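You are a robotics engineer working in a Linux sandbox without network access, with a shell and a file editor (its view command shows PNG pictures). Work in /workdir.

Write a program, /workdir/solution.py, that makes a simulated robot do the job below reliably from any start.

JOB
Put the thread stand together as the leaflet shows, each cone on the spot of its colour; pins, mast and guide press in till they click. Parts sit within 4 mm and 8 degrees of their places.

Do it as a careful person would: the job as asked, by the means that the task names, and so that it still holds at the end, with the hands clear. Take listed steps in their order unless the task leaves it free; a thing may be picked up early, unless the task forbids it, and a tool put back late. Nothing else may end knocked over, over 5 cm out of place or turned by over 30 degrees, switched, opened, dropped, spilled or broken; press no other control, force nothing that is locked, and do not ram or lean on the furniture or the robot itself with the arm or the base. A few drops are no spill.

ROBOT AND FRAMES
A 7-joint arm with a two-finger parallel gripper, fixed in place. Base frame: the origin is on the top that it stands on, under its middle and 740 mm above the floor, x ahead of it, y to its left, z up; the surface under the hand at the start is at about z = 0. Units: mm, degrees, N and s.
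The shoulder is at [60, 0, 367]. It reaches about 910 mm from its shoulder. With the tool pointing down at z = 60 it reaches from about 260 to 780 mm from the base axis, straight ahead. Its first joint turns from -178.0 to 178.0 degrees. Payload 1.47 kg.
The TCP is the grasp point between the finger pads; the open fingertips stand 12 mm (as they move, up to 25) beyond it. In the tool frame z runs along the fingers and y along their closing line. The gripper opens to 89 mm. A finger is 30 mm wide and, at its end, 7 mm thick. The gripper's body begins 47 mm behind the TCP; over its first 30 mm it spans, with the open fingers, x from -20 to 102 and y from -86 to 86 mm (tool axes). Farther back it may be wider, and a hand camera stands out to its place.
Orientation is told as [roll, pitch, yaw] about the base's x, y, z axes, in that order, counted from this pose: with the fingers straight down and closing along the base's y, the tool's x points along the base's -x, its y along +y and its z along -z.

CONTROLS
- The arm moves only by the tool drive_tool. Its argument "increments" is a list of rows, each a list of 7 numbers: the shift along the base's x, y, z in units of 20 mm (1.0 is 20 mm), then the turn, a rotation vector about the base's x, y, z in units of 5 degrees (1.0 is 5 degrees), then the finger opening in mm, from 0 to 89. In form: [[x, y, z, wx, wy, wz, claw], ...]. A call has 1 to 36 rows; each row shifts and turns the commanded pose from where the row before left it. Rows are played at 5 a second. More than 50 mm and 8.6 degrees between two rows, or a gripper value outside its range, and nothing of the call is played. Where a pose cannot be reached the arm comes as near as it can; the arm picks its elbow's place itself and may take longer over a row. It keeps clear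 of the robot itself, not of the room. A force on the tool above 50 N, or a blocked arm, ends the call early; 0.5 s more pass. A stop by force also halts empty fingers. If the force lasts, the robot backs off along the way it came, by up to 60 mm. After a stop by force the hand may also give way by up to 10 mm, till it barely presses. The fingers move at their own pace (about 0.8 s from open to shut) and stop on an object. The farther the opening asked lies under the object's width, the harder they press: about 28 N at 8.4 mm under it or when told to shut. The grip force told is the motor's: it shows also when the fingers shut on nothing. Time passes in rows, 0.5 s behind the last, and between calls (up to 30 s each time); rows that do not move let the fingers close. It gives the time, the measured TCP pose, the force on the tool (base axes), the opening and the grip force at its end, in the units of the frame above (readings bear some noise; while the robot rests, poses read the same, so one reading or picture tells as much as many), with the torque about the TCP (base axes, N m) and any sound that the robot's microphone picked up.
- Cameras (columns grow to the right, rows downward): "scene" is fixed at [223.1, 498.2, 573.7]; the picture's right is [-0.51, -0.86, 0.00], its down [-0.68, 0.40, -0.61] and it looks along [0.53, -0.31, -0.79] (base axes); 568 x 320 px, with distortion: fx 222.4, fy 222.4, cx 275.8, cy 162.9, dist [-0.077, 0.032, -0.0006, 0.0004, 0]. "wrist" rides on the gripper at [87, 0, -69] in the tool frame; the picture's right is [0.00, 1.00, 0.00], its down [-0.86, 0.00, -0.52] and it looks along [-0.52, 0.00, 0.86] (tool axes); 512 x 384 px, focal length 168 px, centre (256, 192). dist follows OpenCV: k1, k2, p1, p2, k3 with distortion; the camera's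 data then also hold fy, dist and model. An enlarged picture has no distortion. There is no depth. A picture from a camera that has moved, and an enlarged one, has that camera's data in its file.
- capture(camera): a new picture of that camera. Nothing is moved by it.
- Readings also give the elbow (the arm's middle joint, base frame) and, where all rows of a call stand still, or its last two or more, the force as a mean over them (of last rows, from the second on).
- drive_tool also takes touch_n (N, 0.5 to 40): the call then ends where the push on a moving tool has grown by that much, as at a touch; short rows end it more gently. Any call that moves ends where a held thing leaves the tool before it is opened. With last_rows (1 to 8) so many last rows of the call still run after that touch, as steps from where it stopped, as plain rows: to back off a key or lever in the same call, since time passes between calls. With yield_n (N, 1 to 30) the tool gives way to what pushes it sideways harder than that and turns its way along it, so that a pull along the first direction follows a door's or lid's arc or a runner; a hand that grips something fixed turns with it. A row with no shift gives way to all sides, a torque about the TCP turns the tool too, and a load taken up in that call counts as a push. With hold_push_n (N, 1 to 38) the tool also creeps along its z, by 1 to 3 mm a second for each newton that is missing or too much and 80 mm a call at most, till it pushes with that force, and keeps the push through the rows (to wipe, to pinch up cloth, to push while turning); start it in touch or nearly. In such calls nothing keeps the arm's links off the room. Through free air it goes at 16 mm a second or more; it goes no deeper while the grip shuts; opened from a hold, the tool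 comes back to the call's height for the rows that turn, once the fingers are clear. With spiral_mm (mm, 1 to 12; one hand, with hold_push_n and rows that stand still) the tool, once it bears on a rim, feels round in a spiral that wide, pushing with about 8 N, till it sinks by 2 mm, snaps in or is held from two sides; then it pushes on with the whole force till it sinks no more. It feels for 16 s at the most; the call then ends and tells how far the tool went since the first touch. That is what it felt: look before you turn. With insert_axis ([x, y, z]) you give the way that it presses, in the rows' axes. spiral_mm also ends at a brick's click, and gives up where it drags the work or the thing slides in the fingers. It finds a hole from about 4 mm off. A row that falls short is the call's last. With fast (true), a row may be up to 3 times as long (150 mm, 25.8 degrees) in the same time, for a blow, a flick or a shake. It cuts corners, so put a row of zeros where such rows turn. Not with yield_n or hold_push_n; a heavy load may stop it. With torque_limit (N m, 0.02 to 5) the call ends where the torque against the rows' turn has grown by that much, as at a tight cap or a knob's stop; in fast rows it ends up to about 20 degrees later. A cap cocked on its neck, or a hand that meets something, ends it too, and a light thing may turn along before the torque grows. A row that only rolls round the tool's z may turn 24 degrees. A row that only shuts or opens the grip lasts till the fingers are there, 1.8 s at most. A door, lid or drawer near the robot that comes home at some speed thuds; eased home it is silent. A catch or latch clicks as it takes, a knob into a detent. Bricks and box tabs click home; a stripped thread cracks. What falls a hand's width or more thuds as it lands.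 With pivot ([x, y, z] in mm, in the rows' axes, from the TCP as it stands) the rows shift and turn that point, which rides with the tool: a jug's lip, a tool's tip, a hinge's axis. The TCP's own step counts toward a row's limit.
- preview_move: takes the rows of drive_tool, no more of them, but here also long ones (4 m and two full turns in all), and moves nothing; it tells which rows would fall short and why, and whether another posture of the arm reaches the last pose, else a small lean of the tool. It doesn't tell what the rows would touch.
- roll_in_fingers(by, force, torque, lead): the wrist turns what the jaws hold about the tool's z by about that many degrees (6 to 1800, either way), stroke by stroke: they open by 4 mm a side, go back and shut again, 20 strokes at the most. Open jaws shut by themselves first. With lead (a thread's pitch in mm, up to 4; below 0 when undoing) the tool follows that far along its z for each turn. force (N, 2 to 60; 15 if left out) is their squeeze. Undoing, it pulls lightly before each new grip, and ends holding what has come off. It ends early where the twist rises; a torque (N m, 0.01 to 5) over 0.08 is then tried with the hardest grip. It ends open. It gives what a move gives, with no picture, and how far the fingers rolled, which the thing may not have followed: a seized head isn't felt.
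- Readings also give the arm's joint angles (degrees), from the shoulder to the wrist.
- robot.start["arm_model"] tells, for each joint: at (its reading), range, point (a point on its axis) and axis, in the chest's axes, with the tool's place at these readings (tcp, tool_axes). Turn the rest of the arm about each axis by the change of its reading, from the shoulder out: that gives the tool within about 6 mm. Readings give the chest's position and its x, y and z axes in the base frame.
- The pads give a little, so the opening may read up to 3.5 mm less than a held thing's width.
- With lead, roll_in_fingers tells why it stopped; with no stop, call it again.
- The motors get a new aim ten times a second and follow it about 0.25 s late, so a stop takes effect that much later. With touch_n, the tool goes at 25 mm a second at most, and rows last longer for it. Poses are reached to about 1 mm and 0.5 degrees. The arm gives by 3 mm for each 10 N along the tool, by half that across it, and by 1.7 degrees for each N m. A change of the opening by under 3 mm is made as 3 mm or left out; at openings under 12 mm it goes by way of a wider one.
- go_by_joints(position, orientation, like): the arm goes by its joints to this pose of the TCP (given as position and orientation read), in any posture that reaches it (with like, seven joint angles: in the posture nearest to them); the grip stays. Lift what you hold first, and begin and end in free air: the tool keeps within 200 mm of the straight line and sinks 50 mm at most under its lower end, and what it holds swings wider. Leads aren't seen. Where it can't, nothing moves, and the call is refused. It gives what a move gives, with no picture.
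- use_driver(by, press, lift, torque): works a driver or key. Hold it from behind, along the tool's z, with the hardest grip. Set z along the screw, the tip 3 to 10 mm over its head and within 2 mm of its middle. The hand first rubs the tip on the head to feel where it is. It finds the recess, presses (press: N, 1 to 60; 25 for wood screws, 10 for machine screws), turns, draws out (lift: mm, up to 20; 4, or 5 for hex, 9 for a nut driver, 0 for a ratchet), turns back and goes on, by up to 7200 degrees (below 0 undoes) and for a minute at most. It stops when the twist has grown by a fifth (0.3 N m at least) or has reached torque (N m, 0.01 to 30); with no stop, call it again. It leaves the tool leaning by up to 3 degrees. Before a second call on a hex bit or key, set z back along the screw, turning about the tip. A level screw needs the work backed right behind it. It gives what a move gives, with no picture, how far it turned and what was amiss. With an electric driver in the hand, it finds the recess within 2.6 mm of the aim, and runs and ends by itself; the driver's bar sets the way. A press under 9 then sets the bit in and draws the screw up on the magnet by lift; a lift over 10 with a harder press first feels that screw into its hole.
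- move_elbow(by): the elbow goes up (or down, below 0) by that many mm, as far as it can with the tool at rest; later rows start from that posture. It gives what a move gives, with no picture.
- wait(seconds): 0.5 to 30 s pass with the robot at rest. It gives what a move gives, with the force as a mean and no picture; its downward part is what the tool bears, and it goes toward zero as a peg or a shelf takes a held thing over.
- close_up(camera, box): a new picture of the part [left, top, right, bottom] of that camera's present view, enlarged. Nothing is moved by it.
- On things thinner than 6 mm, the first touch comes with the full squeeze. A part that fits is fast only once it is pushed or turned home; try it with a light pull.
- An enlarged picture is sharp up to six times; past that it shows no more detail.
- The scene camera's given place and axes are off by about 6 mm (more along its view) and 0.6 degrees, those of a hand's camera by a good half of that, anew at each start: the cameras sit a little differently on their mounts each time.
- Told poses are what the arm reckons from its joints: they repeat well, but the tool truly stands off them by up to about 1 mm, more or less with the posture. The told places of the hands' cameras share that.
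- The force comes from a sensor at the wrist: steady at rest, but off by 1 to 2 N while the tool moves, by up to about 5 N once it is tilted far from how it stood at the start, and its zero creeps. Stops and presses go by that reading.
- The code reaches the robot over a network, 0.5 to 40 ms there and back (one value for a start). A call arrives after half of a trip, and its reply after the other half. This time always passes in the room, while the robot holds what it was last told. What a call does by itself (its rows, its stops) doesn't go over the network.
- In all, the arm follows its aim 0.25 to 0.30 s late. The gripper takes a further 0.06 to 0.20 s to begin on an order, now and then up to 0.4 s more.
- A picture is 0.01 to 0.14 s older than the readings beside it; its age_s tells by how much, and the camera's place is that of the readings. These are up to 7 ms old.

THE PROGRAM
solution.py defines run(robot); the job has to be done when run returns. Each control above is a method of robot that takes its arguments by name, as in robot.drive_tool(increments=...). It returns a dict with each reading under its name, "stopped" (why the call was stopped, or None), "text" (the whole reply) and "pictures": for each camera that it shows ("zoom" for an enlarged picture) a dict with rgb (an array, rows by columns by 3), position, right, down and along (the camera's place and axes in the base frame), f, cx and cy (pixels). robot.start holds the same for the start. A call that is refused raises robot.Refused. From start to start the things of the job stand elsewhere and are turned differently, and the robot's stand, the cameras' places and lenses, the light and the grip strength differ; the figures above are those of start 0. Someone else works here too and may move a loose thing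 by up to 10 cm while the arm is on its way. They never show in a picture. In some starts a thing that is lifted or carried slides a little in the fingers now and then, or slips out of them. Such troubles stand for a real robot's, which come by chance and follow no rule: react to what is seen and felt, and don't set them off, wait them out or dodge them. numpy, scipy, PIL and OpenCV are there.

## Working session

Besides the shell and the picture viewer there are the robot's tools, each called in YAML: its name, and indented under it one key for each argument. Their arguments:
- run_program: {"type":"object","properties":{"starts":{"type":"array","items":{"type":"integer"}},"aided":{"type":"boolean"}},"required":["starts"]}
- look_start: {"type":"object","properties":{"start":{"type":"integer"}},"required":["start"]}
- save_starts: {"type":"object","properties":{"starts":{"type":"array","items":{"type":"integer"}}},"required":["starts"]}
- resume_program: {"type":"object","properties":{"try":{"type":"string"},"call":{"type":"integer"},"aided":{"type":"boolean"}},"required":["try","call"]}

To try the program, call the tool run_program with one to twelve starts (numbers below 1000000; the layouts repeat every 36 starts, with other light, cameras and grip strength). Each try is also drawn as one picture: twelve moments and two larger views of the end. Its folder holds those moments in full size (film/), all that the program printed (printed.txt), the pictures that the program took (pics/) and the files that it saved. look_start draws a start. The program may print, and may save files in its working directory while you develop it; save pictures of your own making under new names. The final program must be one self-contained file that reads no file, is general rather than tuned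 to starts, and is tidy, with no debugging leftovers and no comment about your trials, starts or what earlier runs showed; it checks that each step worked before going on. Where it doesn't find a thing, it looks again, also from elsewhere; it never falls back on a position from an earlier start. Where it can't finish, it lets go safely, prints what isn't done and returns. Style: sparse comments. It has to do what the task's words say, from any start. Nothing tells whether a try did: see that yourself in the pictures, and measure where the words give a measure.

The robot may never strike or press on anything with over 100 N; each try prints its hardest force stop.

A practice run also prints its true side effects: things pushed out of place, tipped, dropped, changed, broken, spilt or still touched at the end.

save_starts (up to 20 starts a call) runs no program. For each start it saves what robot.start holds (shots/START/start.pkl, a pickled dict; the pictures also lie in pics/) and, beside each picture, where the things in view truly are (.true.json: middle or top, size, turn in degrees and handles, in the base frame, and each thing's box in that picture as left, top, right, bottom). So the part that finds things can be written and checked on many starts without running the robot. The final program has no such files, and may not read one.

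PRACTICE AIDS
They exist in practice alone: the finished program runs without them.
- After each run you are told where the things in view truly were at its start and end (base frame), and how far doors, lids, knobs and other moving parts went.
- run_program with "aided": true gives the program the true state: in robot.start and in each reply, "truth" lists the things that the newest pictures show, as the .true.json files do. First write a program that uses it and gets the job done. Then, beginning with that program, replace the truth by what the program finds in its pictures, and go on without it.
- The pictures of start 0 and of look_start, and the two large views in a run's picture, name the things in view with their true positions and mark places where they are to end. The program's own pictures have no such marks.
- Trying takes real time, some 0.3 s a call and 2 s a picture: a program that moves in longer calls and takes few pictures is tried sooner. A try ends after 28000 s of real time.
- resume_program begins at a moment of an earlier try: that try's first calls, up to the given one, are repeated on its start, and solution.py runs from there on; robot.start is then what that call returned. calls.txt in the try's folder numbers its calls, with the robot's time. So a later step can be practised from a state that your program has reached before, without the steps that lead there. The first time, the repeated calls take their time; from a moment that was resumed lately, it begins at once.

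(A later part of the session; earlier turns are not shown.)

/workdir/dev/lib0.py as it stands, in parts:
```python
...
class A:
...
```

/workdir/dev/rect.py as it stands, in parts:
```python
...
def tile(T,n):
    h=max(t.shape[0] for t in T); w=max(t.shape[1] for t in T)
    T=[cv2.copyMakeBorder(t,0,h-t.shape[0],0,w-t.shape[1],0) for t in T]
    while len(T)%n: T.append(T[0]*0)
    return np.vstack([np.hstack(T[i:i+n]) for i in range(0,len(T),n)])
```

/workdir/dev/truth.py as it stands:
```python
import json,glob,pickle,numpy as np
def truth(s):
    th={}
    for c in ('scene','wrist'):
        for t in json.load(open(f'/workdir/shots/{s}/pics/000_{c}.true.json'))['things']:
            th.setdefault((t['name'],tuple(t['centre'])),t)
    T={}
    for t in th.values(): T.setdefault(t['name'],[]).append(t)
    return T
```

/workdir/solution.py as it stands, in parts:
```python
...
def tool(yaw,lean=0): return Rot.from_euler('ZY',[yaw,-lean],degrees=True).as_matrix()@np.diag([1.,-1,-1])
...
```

View /workdir/dev/a.png

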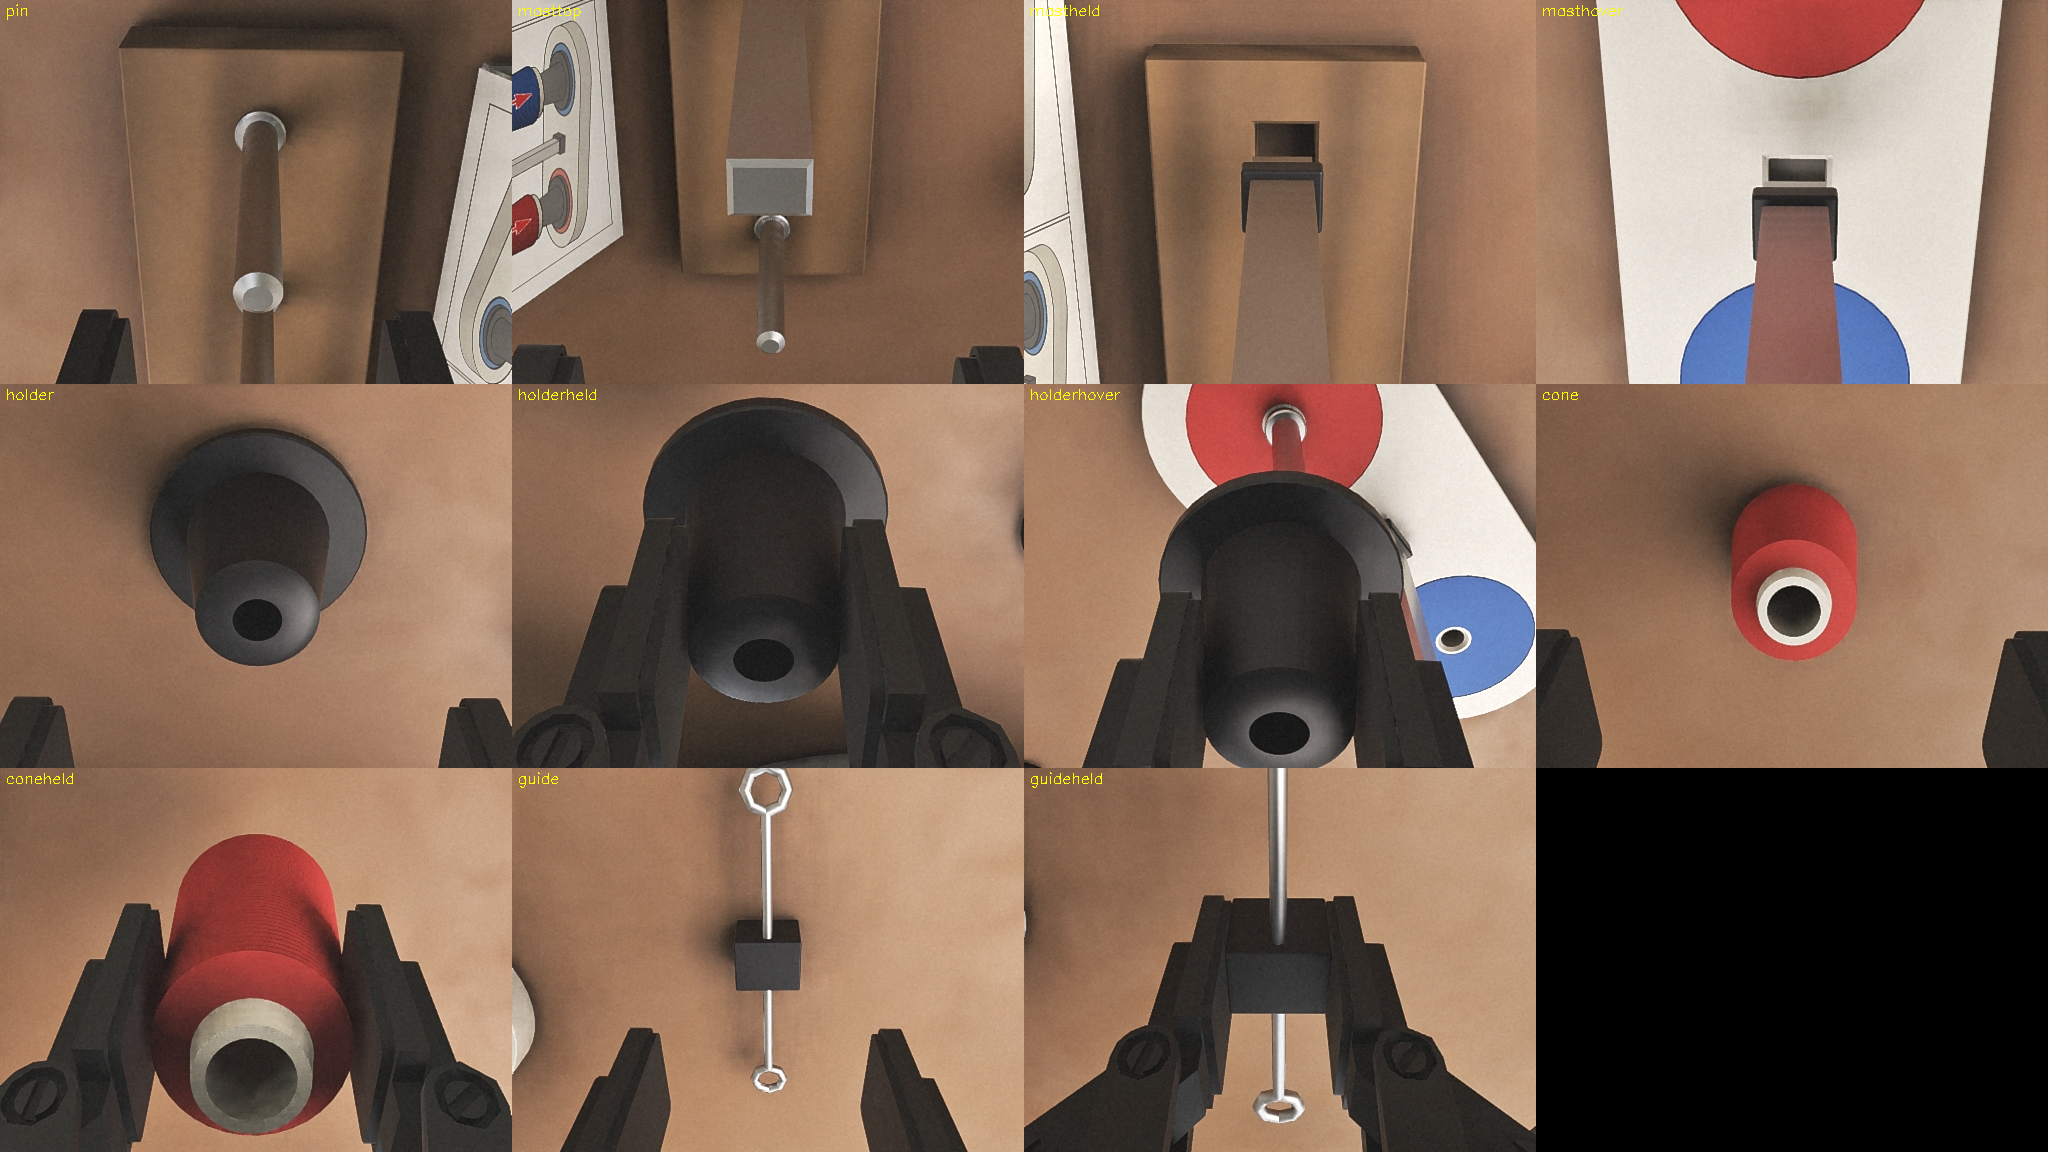

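View /workdir/dev/b.png

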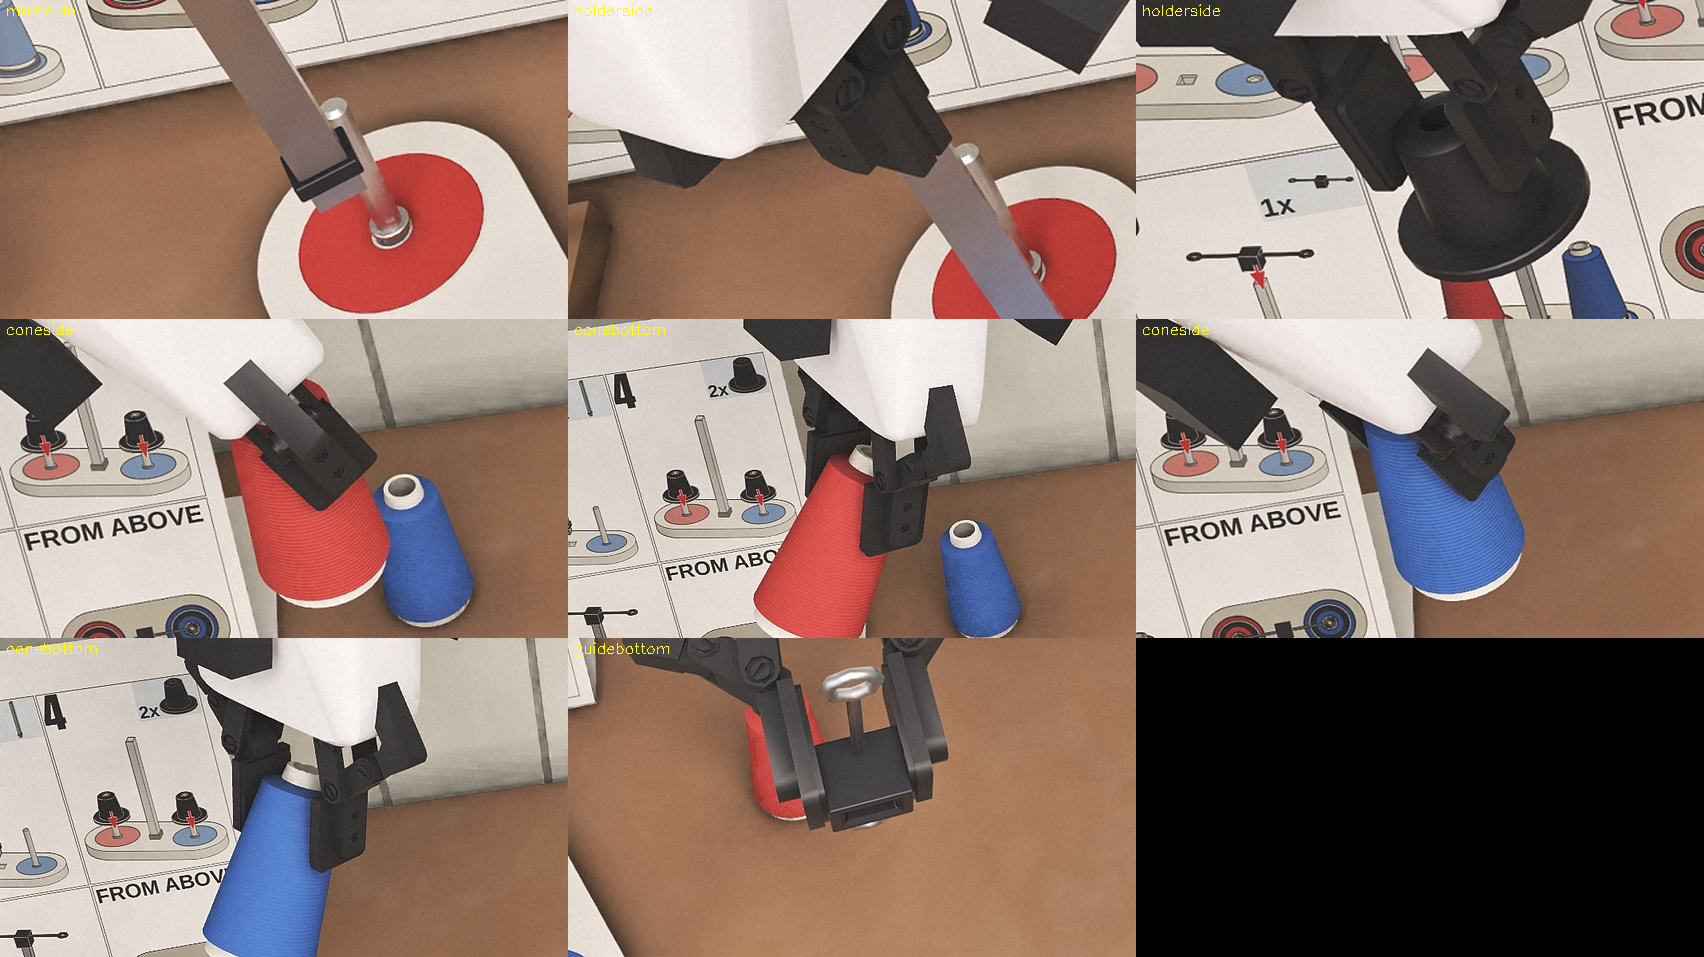

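```bash
cd /workdir; mkdir -p dev/src; cat > dev/src/1_geom.py <<'E'
"""Assembles the thread stand: pins, mast, cone holders, cones, guide."""
from functools import lru_cache

import cv2
import numpy as np
from scipy import ndimage
from scipy.spatial import ConvexHull
from scipy.spatial.transform import Rotation


class Setback(Exception):
    """A step did not work; it may be tried again."""


class Lost(Setback):
    """A thing is not where it was thought to be."""


# ---------------------------------------------------------------- frames

DOWN = np.diag([1.0, -1.0, -1.0, 1.0])


def shift(x=0.0, y=0.0, z=0.0):
    T = np.eye(4)
    T[:3, 3] = x, y, z
    return T


def turn(axis, degrees):
    i, j = {"x": (1, 2), "y": (2, 0), "z": (0, 1)}[axis]
    c, s = np.cos(np.radians(degrees)), np.sin(np.radians(degrees))
    T = np.eye(4)
    T[i, i], T[i, j], T[j, i], T[j, j] = c, -s, s, c
    return T


def nudge(v):
    """The pose of three shifts (mm) and a rotation vector (degrees)."""
    T = shift(*v[:3])
    T[:3, :3] = cv2.Rodrigues(np.radians(np.asarray(v[3:6], float)))[0]
    return T


def aimed(yaw, lean=0.0, roll=0.0):
    """Fingers down, camera side towards yaw, fingers leaning towards that side."""
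    return turn("z", yaw) @ turn("y", -lean) @ turn("x", roll) @ DOWN


def apply(T, points):
    return np.asarray(points) @ np.swapaxes(T[..., :3, :3], -1, -2) + (
        T[..., None, :3, 3] if T.ndim > 2 else T[:3, 3])


def inverse(T):
    return np.linalg.inv(T)


def wrap(degrees):
    return (degrees + 180.0) % 360.0 - 180.0


def bearing(v):
    return np.degrees(np.arctan2(v[..., 1], v[..., 0]))


def step_between(A, B):
    """Shift and rotation vector, in base axes, that take pose A to pose B."""
    spin = Rotation.from_matrix(B[:3, :3] @ A[:3, :3].T).as_rotvec(degrees=True)
    return B[:3, 3] - A[:3, 3], spin


def apart(A, B):
    return np.linalg.norm(A[:3, 3] - B[:3, 3])


def line(A, B, mm=10.0, degrees=4.0):
    move, spin = step_between(A, B)
    n = int(max(1, np.ceil(np.linalg.norm(move) / mm), np.ceil(np.linalg.norm(spin) / degrees)))
    share = np.linspace(0, 1, n + 1)[:, None]
    path = np.tile(np.eye(4), (n + 1, 1, 1))
    path[:, :3, :3] = Rotation.from_rotvec(share * spin, degrees=True).as_matrix() @ A[:3, :3]
    path[:, :3, 3] = A[:3, 3] + share * move
    return path


# ---------------------------------------------------------------- shapes

class Piece:
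    """A convex piece; its tone tells how it stands out in a picture."""

    def __init__(self, corners, tone=None, solid=True):
        hull = ConvexHull(np.asarray(corners, float))
        self.corners = hull.points[hull.vertices]
        self.planes = np.unique(hull.equations.round(3), axis=0)
        self.faces = hull.points[hull.simplices]
        self.tone, self.solid = tone, solid


def ring(radius, z, x=0.0, n=36):
    a = np.linspace(0, 2 * np.pi, n, endpoint=False)
    return np.c_[x + radius * np.cos(a), radius * np.sin(a), np.full(n, z)]


def lathe(profile, x=0.0, n=36):
    return np.vstack([ring(r, z, x, n) for r, z in profile])


def box(xs, ys, zs):
    return np.array([(x, y, z) for x in xs for y in ys for z in zs], float)


def slab(half_x, half_y, *zs):
    return box((-half_x, half_x), (-half_y, half_y), zs)


def rounded(xs, half_y, radius, z):
    middles = box((xs[0] + radius, xs[1] - radius), (radius - half_y, half_y - radius), (0,))
    return np.vstack([ring(radius, z, n=12) + m for m in middles])


def mark(radius, z, tone, x=0.0):
    return Piece(lathe([(radius, z), (radius, z + 0.05)], x, 48), tone, solid=False)


def skin(pieces, spacing):
    """Points spread over the surfaces of the pieces."""
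    points = [p.corners for p in pieces if p.solid]
    for a, b, c in np.concatenate([p.faces for p in pieces if p.solid]):
        n = int(max(np.linalg.norm(b - a), np.linalg.norm(c - a), np.linalg.norm(c - b)) * 2 / spacing) + 1
        i, j = np.nonzero(np.add.outer(np.arange(n + 1), np.arange(n + 1)) <= n)
        points.append(a + np.outer(i, b - a) / n + np.outer(j, c - a) / n)
    points = np.vstack(points)
    return points[np.unique(np.floor(points / spacing), axis=0, return_index=True)[1]]


BASE_TOP = 21.0
SPOT_X = {"red": 64.0, "blue": -64.0}
PEG = 12.5
HEIGHT = {"pin": 95.0, "mast": 203.0, "holder": 45.0, "red": 100.0, "blue": 100.0, "guide": 22.0}


def cone_shape(colour):
    return [Piece(lathe([(25.5, 0), (25.5, 4)], n=24)),
            Piece(lathe([(26, 4), (27.5, 7), (19, 88), (13, 93)]), colour),
            Piece(lathe([(12, 93), (11, 100)]), "pale"),
            mark(7.7, 100, "dark")]


def guide_shape():
    pieces = [Piece(slab(11, 13, 0, 22), "dark")]
    for side in (-1, 1):
        rod = lathe([(1.7, 11 * side), (1.7, 58 * side)], n=8)
        pieces += [Piece(apply(shift(z=16) @ turn("y", 90), rod), "pale"),
                   Piece(lathe([(7, 14.5), (8, 16), (7, 17.5)], 66 * side, 8), "pale")]
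    return pieces


def base_shape():
    def oval(*zs):
        return np.vstack([ring(52, z, x, 48) for z in zs for x in SPOT_X.values()])
    pieces = [Piece(oval(0, BASE_TOP - 0.2)), Piece(oval(BASE_TOP - 0.2, BASE_TOP - 0.1), "pale", solid=False)]
    for colour, x in SPOT_X.items():
        pieces += [mark(37, BASE_TOP, colour, x), mark(9, BASE_TOP + 0.1, "pale", x)]
    return pieces


LEAFLET_FACE = np.array([(x, y, z) for x in (-210, 210) for y, z in ((0, 0), (135, 265))], float)

SHAPES = {
    "base": base_shape(),
    "pin": [Piece(lathe([(3.5, 0), (5, 1.5), (5, 13)], n=24), "mirror"),
            Piece(lathe([(7.5, 13), (7.5, 16)]), "pale"),
            Piece(lathe([(5, 16), (5, 93)], n=24), "mirror"),
            Piece(lathe([(5, 93), (3, 95)]), "pale")],
    "mast": [Piece(np.vstack([slab(4.5, 6.5, 0), slab(6, 8, 1.5, 13)]), "mirror"),
             Piece(slab(8.5, 10.5, 13, 17), "dark"),
             Piece(slab(6, 8, 17, 201.5), "mirror"),
             Piece(np.vstack([slab(6, 8, 201.5), slab(4.5, 6.5, 203)]), "pale")],
    "holder": [Piece(lathe([(29, 0), (29, 4)]), "dark"),
               Piece(lathe([(18.5, 4), (14, 41), (11, 45)]), "dark")],
    "red": cone_shape("red"),
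    "blue": cone_shape("blue"),
    "guide": guide_shape(),
    "board": [Piece(slab(85, 40, 0, 22))],
    "leaflet": [Piece(np.vstack([LEAFLET_FACE, LEAFLET_FACE + (0, 2, 0)]), "pale"),
                Piece(box((-210, 210), (0, 193), (0, 4)))],
    "wall": [Piece(box((-1500, 1500), (190, 400), (0, 1500)))],
    "stand": [Piece(box((-140, 142), (-132, 215), (72, 101))),
              Piece(lathe([(128, 0), (128, 72)], n=16)),
              Piece(lathe([(64, 101), (52, 260), (62, 420)], 60, 16)),
              Piece(lathe([(30, 101), (30, 1200)], n=12) + (-95, 160, 0))],
}


def fingertip(opening):
    """How far the fingertips stand beyond the TCP."""
    return np.sqrt(58.0 ** 2 - (opening / 2 - 7.5) ** 2) - 33.0


@lru_cache(None)
def hand_shape(opening):
    pieces = [Piece(np.vstack([rounded((-21, 30), 44, 8, -46), rounded((-23, 31), 51, 10, -56),
                               rounded((-28, 34), 51, 14, -95), rounded((-37, 37), 45, 24, -150)])),
              Piece(box((-55, -25), (-16, 16), (-118, -81))),
              Piece(lathe([(38, -150), (38, -190)], n=16)),
              Piece(box((-10, 10), (-53, 53), (-179, -157))),
              Piece(np.vstack([box((33,), (-5, 5), (-130, -114)), box((84,), (-5, 5), (-98, -84))])),
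              Piece(apply(shift(93, 0, -81) @ turn("y", -31), slab(13, 13, -13, 12)))]
    gap, tip = opening / 2, fingertip(opening)
    knuckle = np.interp(opening, (0, 10, 45, 89), (53, 57, 72, 87))
    back = np.interp(opening, (0, 10, 45, 89), (-42, -44, -52, -70))
    for side in (-1, 1):
        parts = [box((-16, 16), (gap, gap + 7), (tip - 40, tip)),
                 box((-9, 9), (gap + 7, gap + 13), (tip - 42, tip - 10)),
                 np.vstack([box((-15, 15), (gap + 5, gap + 19), (tip - 52, tip - 40)),
                            box((-15, 15), (13, 27), (-62,))]),
                 np.vstack([box((-11, 11), (gap + 17,), (tip - 42,)), box((-7, 7), (knuckle,), (back - 4, back + 5)),
                            box((-7, 7), (40,), (back - 22,))])]
        pieces += [Piece(p * (1, side, 1)) for p in parts]
    return pieces


@lru_cache(None)
def hand_skin(opening):
    return skin(hand_shape(opening), 8.0)


@lru_cache(None)
def part_skin(kind):
    return skin(SHAPES[kind], 7.0)


class Thing:
    def __init__(self, kind, pose=None):
        self.kind, self.pose = kind, pose
        self.seat = None

    @property
    def pieces(self):
        return SHAPES[self.kind]

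    @property
    def middle(self):
        return apply(self.pose, (0, 0, HEIGHT.get(self.kind, 2 * BASE_TOP) / 2))

    @property
    def upright(self):
        return self.pose[2, 2] > 0.94


def clearance(points, things, radius=0.0, table=True):
    """For each row of points, the least room (at most 60 mm) to the things and the table."""
    flat = points.reshape(-1, 3).astype(np.float32)
    room = np.full(len(flat), 60.0 + radius, np.float32)
    if table:
        room = np.minimum(room, flat[:, 2] + 12)
    x, y, z = np.ascontiguousarray(flat.T)
    for thing in things:
        for piece in thing.pieces:
            if not piece.solid:
                continue
            corners = apply(thing.pose, piece.corners)
            low, high = corners.min(0) - 40 - radius, corners.max(0) + 40 + radius
            near = np.flatnonzero((z < high[2]) & (x > low[0]) & (x < high[0]) & (y > low[1]) & (y < high[1]))
            planes = (piece.planes @ inverse(thing.pose)).astype(np.float32)
            for part in np.array_split(near, len(near) // 50000 + 1):
                room[part] = np.minimum(room[part], (planes[:, :3] @ flat[part].T + planes[:, 3:]).max(0))
    return room.reshape(points.shape[:-1]).min(-1) - radius


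E
cat > dev/src/2_arm.py <<'E'
# ---------------------------------------------------------------- arm

class Arm:
    """The arm's joints, for postures with the elbow up."""

    def __init__(self, start):
        model, chest = start["arm_model"], np.array(start["chest position"], float)
        self.at = np.array(model["at"], float)
        self.range = np.array(model["range"], float)
        self.points = np.array(model["point"], float) + chest
        self.axes = np.array(model["axis"], float)
        self.axes /= np.linalg.norm(self.axes, axis=1)[:, None]
        self.tool = shift(*(np.array(model["tcp"]) + chest))
        self.tool[:3, :3] = Rotation.from_matrix(np.transpose(model["tool_axes"])).as_matrix()
        self.hub = self.points[0] * (1, 1, 0)

    def chain(self, joints):
        R, t = np.tile(np.eye(3), (len(joints), 1, 1)), np.zeros((len(joints), 3))
        points, axes = [], []
        for point, axis, angle in zip(self.points, self.axes, np.radians(joints - self.at).T):
            points.append(R @ point + t)
            axes.append(R @ axis)
            K = np.cross(np.eye(3), axis)
            R = R @ (np.eye(3) + np.sin(angle)[:, None, None] * K + (1 - np.cos(angle))[:, None, None] * (K @ K))
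            t = points[-1] - R @ point
        return np.stack(points, 1), np.stack(axes, 1), R @ self.tool[:3, :3], R @ self.tool[:3, 3] + t

    def solve(self, poses):
        """Joint angles for the poses, and how many degrees they keep from trouble."""
        joints = np.tile([0.0, 0, 0, 115, 0, 65, 0], (len(poses), 1))
        joints[:, 0] = bearing(poses[:, :3, 3] - 150 * poses[:, :3, 2] - self.hub)
        joints[:, 6] = wrap(joints[:, 0] - bearing(poses[:, :3, 1]) - 90)
        free = [0, 1, 3, 4, 5, 6]
        for damping in np.geomspace(2000, 5, 22):
            points, axes, R, tcp = self.chain(joints)
            error = np.c_[poses[:, :3, 3] - tcp, 150 * np.cross(R, poses[:, :3, :3], axis=1).sum(2)]
            J = np.concatenate([np.cross(axes, tcp[:, None] - points), 300 * axes], 2)[:, free]
            step = np.linalg.solve(J @ J.swapaxes(1, 2) + damping * np.eye(6), J @ error[..., None])[..., 0]
            joints[:, free] += np.degrees(step * np.minimum(1, 0.35 / (abs(step).max(1) + 1e-9))[:, None])
        joints[:, 6] = wrap(joints[:, 6])
        spare = np.minimum(joints - self.range[:, 0], self.range[:, 1] - joints).min(1)
        spare = np.minimum.reduce([spare, joints[:, 3] - 3, joints[:, 5] - 5, 120 - abs(joints[:, 4])])
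        return joints, np.where(np.linalg.norm(error, axis=1) < 1.0, spare, -99.0)

    def links(self, poses, joints):
        """Middles of balls of 50 mm radius that fill the wrist and the forearm."""
        points = self.chain(joints)[0]
        elbow, wrist = points[:, 3], points[:, 4]
        flange = poses[:, :3, 3] - 245 * poses[:, :3, 2]
        return np.stack([flange, (flange + wrist) / 2] +
                        [wrist + s * (elbow - wrist) for s in (0, 0.15, 0.3, 0.45, 0.6)], 1)

    def polar(self, pose):
        """Bearing, radius, height, yaw against the bearing, lean and roll of a tool pose."""
        p = pose[:3, 3] - self.hub
        yaw, lean, roll = Rotation.from_matrix((pose @ DOWN)[:3, :3]).as_euler("ZYX", degrees=True)
        return np.array([bearing(p), np.hypot(p[0], p[1]), p[2], wrap(yaw - bearing(p)), -lean, roll])

    def pose(self, polar):
        around, radius, height, yaw, lean, roll = polar
        return shift(*self.hub) @ turn("z", around) @ shift(radius, 0, height) @ aimed(yaw, lean, roll)

    def sweep(self, a, b):
        """Tool poses from one set of polar values to another."""
        change = abs(b - a)
        length = np.linalg.norm([np.radians(change[0]) * max(a[1], b[1]), change[1], change[2]])
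        n = int(max(1, length / 12, (abs(b[0] + b[3] - a[0] - a[3]) + change[4] + change[5]) / 3.5)) + 1
        return np.array([self.pose(a + (b - a) * s) for s in np.linspace(0, 1, n + 1)])


class Hand:
    """Sends moves to the robot and keeps its newest readings."""

    def __init__(self, robot):
        self.robot, self.reply = robot, robot.start
        self.opening = 89.0
        self.held = self.hold = None
        self.clicked = False

    @property
    def pose(self):
        T = shift(*self.reply["position"])
        T[:3, :3] = Rotation.from_euler("xyz", self.reply["orientation"], degrees=True).as_matrix()
        return T @ turn("y", 180)

    @property
    def force(self):
        return np.array(self.reply["ft_force"], float)

    @property
    def width(self):
        return float(self.reply["width"])

    def take(self, reply):
        self.reply = reply
        heard = [row for row in reply["text"].splitlines() if row.startswith("heard")]
        self.clicked |= any("snap" in row or "click" in row for row in heard)
        if self.held is not None:
            self.held.pose = self.pose @ self.hold
            if self.width < 2 or "left the tool" in (reply["stopped"] or ""):
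                part, self.held = self.held, None
                raise Lost(part)
        return reply

    def rows(self, path, mm, degrees):
        rows, last = [], self.pose
        for i, pose in enumerate(path):
            if i + 1 < len(path):
                move, spin = step_between(last, path[i + 1])
                if np.linalg.norm(move) <= mm and np.linalg.norm(spin) <= degrees:
                    continue
            move, spin = step_between(last, pose)
            n = int(max(np.linalg.norm(move) / (mm + 5), np.linalg.norm(spin) / (degrees + 0.4))) + 1
            rows += [[*(move / 20 / n), *(spin / 5 / n), self.opening]] * n
            last = pose
        return rows

    def drive(self, rows, **options):
        """Plays the rows; False if a touch or a force ended them."""
        for i in range(0, len(rows), 36):
            reply = self.take(self.robot.drive_tool(increments=rows[i:i + 36], **options))
            if reply["stopped"]:
                return False
        return True

    def follow(self, path):
        if not self.drive(self.rows(path, 36, 8)) or apart(self.pose, path[-1]) > 8:
            raise Setback("the arm did not get through")

    def feel(self, goal, touch=4.0, mm=4.0):
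        """Goes straight to the goal; False if it touched something first."""
        return self.drive(self.rows(line(self.pose, goal, mm / 2, 1), mm, 3), touch_n=touch)

    def step(self, move, spin=(0, 0, 0), **options):
        n = int(max(np.linalg.norm(move) / 15, np.linalg.norm(spin) / 5)) + 1
        return self.drive([[*np.divide(move, 20 * n), *np.divide(spin, 5 * n), self.opening]] * n, **options)

    def settle(self, goal, point=(0, 0, 0)):
        """Takes out what is left between the goal and the pose, as it shows at a point of the tool."""
        for _ in range(3):
            move, spin = step_between(self.pose, goal)
            miss = apply(goal, point) - apply(self.pose, point)
            if np.linalg.norm(spin) > 0.6:
                self.step(move, spin)
            elif np.linalg.norm(miss[:2]) > 0.45 or abs(miss[2]) > 1:
                self.step(miss)

    def grip(self, opening):
        if abs(opening - self.opening) > 0.5:
            self.opening = float(opening)
            self.drive([[0.0] * 6 + [self.opening]] * 2)

    def rest(self):
        self.take(self.robot.wait(seconds=0.5))

    def possible(self, path):
        for size in (1, 1.5, 2.5, 4):
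            rows = self.rows(path, 60 * size, 15 * size)
            if len(rows) <= 36:
                break
        try:
            return "would fall short" not in self.robot.preview_move(increments=rows)["text"]
        except self.robot.Refused:
            return True

    def change_posture(self, pose, joints):
        angles = Rotation.from_matrix((pose @ turn("y", 180))[:3, :3]).as_euler("xyz", degrees=True)
        try:
            self.take(self.robot.go_by_joints(position=pose[:3, 3].tolist(), orientation=angles.tolist(),
                                              like=joints.tolist()))
        except self.robot.Refused:
            return False
        return not self.reply["stopped"]


E
cat > dev/src/3_plan.py <<'E'
# ---------------------------------------------------------------- planning

ROUND = ("pin", "holder", "red", "blue")
# Per part: height on its axis that is gripped, how far beyond the TCP that lies, opening to come with.
GRIP = {"pin": (66, 6, 30), "mast": (174, 6, 36), "holder": (23, 17, 60),
        "red": (68, 14, 72), "blue": (68, 14, 72), "guide": (12, 16, 52)}
LOOSE = {"pin": 24, "mast": 30, "holder": 46, "red": 58, "blue": 58, "guide": 42}
WIDTH = {"pin": (7, 16), "mast": (9, 22), "holder": (22, 40), "red": (33, 56), "blue": (33, 56), "guide": (19, 29)}
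# How far a part is lowered onto its seat.
STROKE = {"pin": PEG, "mast": PEG, "holder": 83.0, "red": 79.0, "blue": 79.0, "guide": 12.0}
STANDOFF = 65.0


class Planner:
    def __init__(self, arm, things):
        self.arm, self.things = arm, things

    def others(self, *skipped):
        return [t for t in self.things if t.pose is not None and t not in skipped]

    def room(self, poses, opening, things, joints=None):
        room = clearance(apply(poses, hand_skin(int(opening))), things)
        if joints is not None:
            room = np.minimum(room, clearance(self.arm.links(poses, joints), things, 50.0) + 5)
        return room

    def price(self, poses, opening, things, *offsets):
        """How ill each tool pose suits, with the poses on its way in; inf where it won't do."""
        cost = np.zeros(len(poses))
        for stage in (poses, *offsets):
            good = np.flatnonzero(np.isfinite(cost))
            if not len(good):
                break
            joints, spare = self.arm.solve(stage[good])
            cost[good[spare < 3]] = np.inf
            good, joints, spare = good[spare >= 3], joints[spare >= 3], spare[spare >= 3]
            room = self.room(stage[good], opening, things, joints)
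            low = apply(stage[good], hand_skin(int(opening)))[..., 2].min(1)
            strain = 0.5 * np.maximum(0, 12.5 - room) + 0.02 * np.maximum(0, 40 - room) + \
                0.15 * np.maximum(0, 18 - spare) + abs(joints[:, 6]) / 400
            cost[good] = np.where((room > 3) & (low > 0.8), np.maximum(cost[good], strain), np.inf)
        return cost

    def passable(self, path, opening, things, margin, load=None):
        joints, spare = self.arm.solve(path)
        if spare.min() < 1 or abs(np.diff(joints, axis=0)).max() > 35:
            return False
        if load is not None and clearance(load, things).min() < margin:
            return False
        return self.room(path, opening, things, joints).min() >= margin

    def route(self, start, goal, opening, part=None, hold=None):
        """Legs from start to goal: up, across as low as is safe, and down; None if there is no way."""
        things = self.others(part)
        carried = None if part is None else apply(hold, part_skin(part.kind))

        def passable(path, margin, sag=0.0):
            load = None if part is None else apply(path, carried) - (0, 0, sag)
            return self.passable(path, opening, things, margin, load)

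        a, b = self.arm.polar(start), self.arm.polar(goal)
        ends = self.room(np.array([start, goal]), opening, things)
        if part is not None:
            ends = np.minimum(ends, clearance(apply(np.array([start, goal]), carried), things))
        if apart(start, goal) < 70 and passable(self.arm.sweep(a, b), min(10, ends.min() - 2)):
            return [self.arm.sweep(a, b)]
        for height in np.arange(max(a[2], b[2]), 520, 30):
            tops, legs = [], []
            for end, margin in zip((a, b), np.minimum(ends - 1.5, 4)):
                for inward in (0, 25, 60, 110, 170):
                    top = end.copy()
                    top[1:3] = end[1] + np.sign(450 - end[1]) * inward, height
                    if passable(self.arm.sweep(end, top), margin):
                        tops.append(top)
                        legs.append(self.arm.sweep(end, top))
                        break
            if len(tops) < 2:
                continue
            via = (tops[0] + tops[1]) / 2
            for radius in (via[1], np.clip(via[1], 340, 520), 420):
                via[1] = radius
                across = np.concatenate([self.arm.sweep(tops[0], via), self.arm.sweep(via, tops[1])])
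                if passable(across, 18, sag=20):
                    return [leg for leg in (legs[0], across, legs[1][::-1])
                            if leg is across or apart(leg[0], leg[-1]) > 1]
        return None

    def grasps(self, part):
        """Tool poses in the part's frame, each with its lean against the part's axis, its spin and a cost."""
        height, reach, _ = GRIP[part.kind]
        leans = (0, -10, 10, -20, 20, -30, 30, -40, 40)
        spins = np.arange(0, 360, 10 if part.kind in ROUND else 90 if part.kind == "mast" else 180)
        rolls = (0, -7, 7, -13, 13) if part.kind == "guide" else (0,)
        for lean in leans:
            for spin in spins:
                lift = max(0, 16 * abs(np.sin(np.radians(lean))) - 2) if part.kind in ("guide", "holder") else 0
                hold = shift(z=height + lift) @ aimed(spin, lean) @ shift(z=-reach)
                for roll in rolls:
                    come = hold @ shift(z=reach - abs(roll) / 4) @ turn("x", roll) @ shift(z=-reach)
                    yield hold, come, (abs(lean) + 2 * abs(roll)) * (0.15 if part.kind in ("holder", "red", "blue") else 0.3)

    def placings(self, part, hold, seat, stroke):
        """Tool poses that put the part, held like this, on its seat, and their costs."""
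        spins = np.arange(0, 360, 7.5 if part.kind in ROUND else 180)
        poses = np.array([seat @ turn("z", spin) @ hold for spin in spins])
        stages = [shift(z=up) @ poses for up in (stroke / 2, stroke + 20)] + [poses @ shift(z=-30)]
        return poses, self.price(poses, LOOSE[part.kind], self.others(part, *self.under(seat, part)), *stages)

    def under(self, seat, part):
        """The parts on the seat's own axis, which the fingers pass on both sides."""
        return [t for t in self.others(part) if t.seat is not None and part.kind != "holder"
                and np.linalg.norm(t.pose[:2, 3] - seat[:2, 3]) < 10]

    def transfers(self, part, seat, stroke):
        """Pairs of tool poses, to take the part and to put it on the seat, best first."""
        holds, comes, costs = map(np.array, zip(*self.grasps(part)))
        picks = part.pose @ comes
        costs = costs + self.price(picks, GRIP[part.kind][2], self.others(part), picks @ shift(z=-STANDOFF / 2),
                                   picks @ shift(z=-STANDOFF), shift(z=25) @ picks)
        options, known = [], {}
        for i in np.argsort(costs)[:np.isfinite(costs).sum()]:
            if len(options) >= 12 and costs[i] > sorted(o[0] for o in options)[11]:
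                break
            key = tuple((holds[i][2] if part.kind in ROUND else holds[i][:3].ravel()).round(1))
            if key not in known:
                known[key] = self.placings(part, holds[i], seat, stroke)
            puts, prices = known[key]
            for j in np.argsort(prices)[:min(3, np.isfinite(prices).sum())]:
                travel = abs(self.arm.polar(picks[i])[3] - self.arm.polar(puts[j])[3])
                options.append((costs[i] + prices[j] + travel / 400, picks[i], puts[j], inverse(holds[i])))
        return sorted(options, key=lambda option: option[0])


E
cat > dev/tworld.py <<'E'
# dev helper: things from truth lists
def from_truth(t,red_dir=None):
    k={'thread stand base':'base','cone holder':'holder','red thread cone':'red','blue thread cone':'blue','spool pin':'pin','stand mast':'mast','thread guide':'guide','leaflet':'leaflet','parts board':'board'}[t['name']]
    c=t['centre']; T=shift(c[0],c[1],t['foot_top_z'][0])@turn('z',t['yaw'])
    if k=='leaflet': T=T@shift(0,-96.5,0)
    return Thing(k,T)
E
cat > dev/plantest.py <<'E'
import sys,time,pickle; sys.path.insert(0,'/workdir/dev')
from truth import truth
for f in ('src/1_geom','src/2_arm','src/3_plan','tworld'): exec(open(f'/workdir/dev/{f}.py').read())
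print(len(hand_skin(60)))
for s in map(int,sys.argv[1:]):
    st=pickle.load(open(f'/workdir/shots/{s}/start.pkl','rb')); arm=Arm(st)
    things=[from_truth(t) for L in truth(s).values() for t in L]
    K=lambda k:[t for t in things if t.kind==k]
    if not K('board'): things.append(Thing('board',K('mast')[0].pose@shift(-60,0,-9)))
    if K('leaflet'): things.append(Thing('wall',K('leaflet')[0].pose))
    things.append(Thing('stand',np.eye(4)))
    P=Planner(arm,things); B=K('base')[0].pose
    pins=sorted(K('pin'),key=lambda p:-apart(p.pose,K('mast')[0].pose))
    seq=[(pins[0],64,8.5),(pins[1],-64,8.5),(K('mast')[0],0,8.5)]+[(h,x,21) for h,x in zip(K('holder'),(64,-64))]+[(K('red')[0],64,25),(K('blue')[0],-64,25),(K('guide')[0],0,200)]
    cur=arm.pose([0,330,400,90,0,0]); out=[]; t0=time.time()
    for part,x,z in seq:
        seat=B@shift(x,0,z); o=P.transfers(part,seat,STROKE[part.kind]); r='NONE'
        for n,(c,pick,put,hold) in enumerate(o[:10]):
            r1=P.route(cur,pick@shift(z=-STANDOFF),GRIP[part.kind][2])
            r2=r1 and P.route(shift(z=30)@pick,shift(z=STROKE[part.kind]+35)@put,LOOSE[part.kind],part,hold)
            if r2:
                r=f"{c:.1f}/{arm.polar(pick)[4]:.0f}"+(f"#{n}" if n else ''); cur=shift(z=STROKE[part.kind]+35)@put; break
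            r='NOROUTE'+('1' if not r1 else '2')
        out.append(part.kind[:2]+' '+r); part.pose=seat; part.seat=1
    print(s,' | '.join(out),f'{time.time()-t0:.0f}s',flush=True)
E
export OMP_NUM_THREADS=1 OPENBLAS_NUM_THREADS=1; (python3 dev/plantest.py $(seq 0 17) > dev/o1.txt 2>&1 & python3 dev/plantest.py $(seq 18 35) > dev/o2.txt 2>&1; wait); cat dev/o1.txt dev/o2.txt | tail -40
```

```text
1642
0 pi 3.8/-10 | pi 6.8/-10 | ma 0.8/-0 | ho 6.2/-20 | ho 6.1/-20 | re 2.3/-10 | bl 3.5/-10 | gu 1.0/-0 8s
1 pi 2.8/-0 | pi 6.2/-0 | ma 0.1/-0 | ho 6.0/-20 | ho 6.1/-20 | re 2.2/-10 | bl 3.7/-10 | gu 0.8/-0 7s
2 pi 3.8/-0 | pi 6.9/-10 | ma 0.3/-0 | ho 7.0/-20 | ho 6.2/-20 | re 2.4/-10 | bl 3.4/-10 | gu 2.1/-0 7s
3 pi 4.5/-10 | pi 6.9/-20 | ma 1.6/-0 | ho 6.0/-20 | ho 6.1/-20 | re 2.5/-10 | bl 2.4/-10 | gu 0.8/-0 7s
4 pi 2.3/-0 | pi 6.7/10 | ma 0.3/-0 | ho 6.1/-20 | ho 6.3/-20 | re 2.1/-10 | bl 3.8/-10 | gu 0.7/-0 7s
5 pi 2.6/-0 | pi 5.5/-0 | ma 0.2/-0 | ho 6.1/-20 | ho 6.1/-20 | re 2.4/-10 | bl 2.5/-10 | gu 2.6/-0 7s
6 pi 3.7/-10 | pi 6.4/-10 | ma 1.3/-0 | ho 6.0/-20 | ho 11.3/-30 | re 2.2/-10 | bl 3.8/-20 | gu 4.3/-10 6s
7 pi 2.4/-0 | pi 5.1/-0 | ma 0.2/-0 | ho 6.4/-20 | re 3.8/-10 | bl 2.1/-10 | gu 1.0/-0 6s
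8 pi 4.3/-10 | pi 6.9/-20 | ma 1.9/-0 | ho 6.1/-20 | ho 8.1/-30 | re 3.1/-10 | bl 3.3/-10 | gu 3.0/-0 8s
9 pi 2.1/-0 | pi 5.9/-0 | ma 0.2/-0 | ho 6.0/-20 | ho 6.4/-20 | re 2.6/-10 | bl 2.4/-10 | gu 0.8/-0 8s
10 pi 3.6/-0 | pi 5.5/-0 | ma 0.4/-0 | ho 6.4/-20 | ho 6.1/-20 | re 4.8/-10 | bl 2.3/-10 | gu 0.5/-0 7s
11 pi 3.8/-10 | pi 6.9/-20 | ma 1.1/-0 | ho 6.1/-20 | ho 6.4/-20 | re 2.4/-10 | bl 5.6/-20 | gu 0.6/-0 7s
12 pi 2.4/-0 | pi 6.3/-10 | ma 0.2/-0 | ho 6.0/-20 | ho 6.1/-20 | re 2.1/-10 | bl 3.7/-10 | gu 2.3/-0 7s
13 pi 3.7/-10 | pi 7.1/-20 | ma 3.1/-0 | ho 7.6/-20 | ho 8.7/-30 | re 2.5/-10 | bl 5.2/-20 | gu 3.4/-0 7s
14 pi 2.0/-0 | pi 6.2/-10 | ma 0.2/-0 | ho 6.0/-20 | ho 6.2/-20 | re 2.2/-10 | bl 3.7/-10 | gu 4.0/10 8s
15 pi 1.1/-0 | pi 5.8/-0 | ma 0.4/-0 | ho 6.0/-20 | ho 6.2/-20 | re 2.2/-10 | bl 4.1/-0 | gu 5.6/-10 7s
16 pi 2.9/-0 | pi 6.4/-10 | ma 0.2/-0 | ho 6.0/-20 | ho 6.1/-20 | re 2.4/-10 | bl 3.0/-10 | gu 1.4/-0 7s
17 pi 2.3/-0 | pi 6.5/-0 | ma 0.3/-0 | ho 5.9/-0 | ho 6.2/-20 | re 2.4/-10 | bl 4.3/-10 | gu 0.9/-0 7s
1642
18 pi 2.4/-0 | pi 6.5/-10 | ma 0.3/-0 | ho 6.1/-20 | ho 6.2/-20 | re 2.4/-10 | bl 3.1/-10 | gu 1.2/-0 8s
19 pi 5.0/-10 | pi 6.3/-10 | ma 0.7/-0 | ho 8.2/-30 | ho 6.0/-20 | re 8.9/-30 | bl 2.3/-10 | gu 0.6/-0 8s
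20 pi 2.2/-0 | pi 5.3/-0 | ma 0.2/-0 | ho 7.5/-30 | ho 6.0/-20 | re 4.3/-20 | bl 2.3/-10 | gu 0.9/-0 7s
21 pi 3.5/-0 | pi 6.9/10 | ma 0.4/-0 | ho 6.1/-20 | ho 7.0/-20 | re 5.7/-30 | bl 3.4/-10 | gu 0.8/-0 7s
22 pi 3.8/-10 | pi 6.9/-10 | ma 0.2/-0 | ho 6.1/-20 | ho 6.0/-20 | re 3.7/-10 | bl 2.1/-10 | gu 0.7/-0 8s
23 pi 3.5/-0 | pi 6.8/-10 | ma 0.2/-0 | ho 6.2/-20 | ho 7.8/-30 | re 2.2/-10 | bl 3.7/-10 | gu 4.3/-10 7s
24 pi 4.2/-10 | pi 6.9/-20 | ma 1.6/-0 | ho 6.3/-20 | ho 7.6/-30 | re 3.7/-20 | bl 2.3/-10 | gu 1.7/-0 7s
25 pi 3.3/-0 | pi 6.9/-10 | ma 0.4/-0 | ho 7.7/-20 | ho 6.2/-20 | re 2.5/-10 | bl 3.2/-10 | gu 5.3/-10 7s
26 pi 3.9/-10 | pi 6.0/-0 | ma 0.3/-0 | ho 6.2/-20 | ho 6.0/-20 | re 2.5/-10 | bl 2.7/-10 | gu 0.9/-0 8s
27 pi 4.1/-10 | pi 6.5/-0 | ma 0.2/-0 | ho 6.2/-20 | ho 6.1/-20 | re 2.2/-10 | bl 3.5/-10 | gu 0.7/-0 8s
28 pi 1.9/-0 | pi 5.6/-0 | ma 0.4/-0 | ho 6.0/-20 | ho 6.1/-20 | re 2.4/-10 | bl 2.6/-10 | gu 1.0/-0 7s
29 pi 3.2/-0 | pi 6.3/-10 | ma 0.3/-0 | ho 6.0/-20 | ho 6.1/-20 | re 2.4/-10 | bl 3.1/-10 | gu 0.6/-0 6s
30 pi 4.3/-10 | pi 6.0/-0 | ma 0.4/-0 | ho 6.0/-20 | ho 6.2/-20 | re 2.4/-10 | bl 2.8/-10 | gu 0.8/-0 7s
31 pi 5.4/-10 | pi 6.3/-10 | ma 1.0/-0 | ho 8.9/-30 | ho 6.0/-20 | re 9.5/-40 | bl 2.4/-10 | gu 0.8/-0 7s
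32 pi 3.3/-0 | pi 5.8/-0 | ma 0.3/-0 | ho 7.5/-20 | ho 6.0/-20 | re 3.8/-20 | bl 2.1/-10 | gu 1.4/-0 7s
33 pi 1.9/-0 | pi 4.9/-0 | ma 0.2/-0 | ho 6.1/-20 | ho 6.0/-20 | re 2.4/-10 | bl 3.3/-10 | gu 1.6/-0 7s
34 pi 2.6/-0 | pi 4.6/-0 | ma 0.4/-0 | ho 6.2/-20 | ho 6.0/-20 | re 3.5/-10 | bl 2.4/-10 | gu 3.8/10 7s
35 pi 0.9/-0 | pi 4.9/-0 | ma 0.3/-0 | ho 6.2/-20 | ho 6.0/-20 | re 3.7/-10 | bl 2.5/-10 | gu 0.8/-0 7s
```

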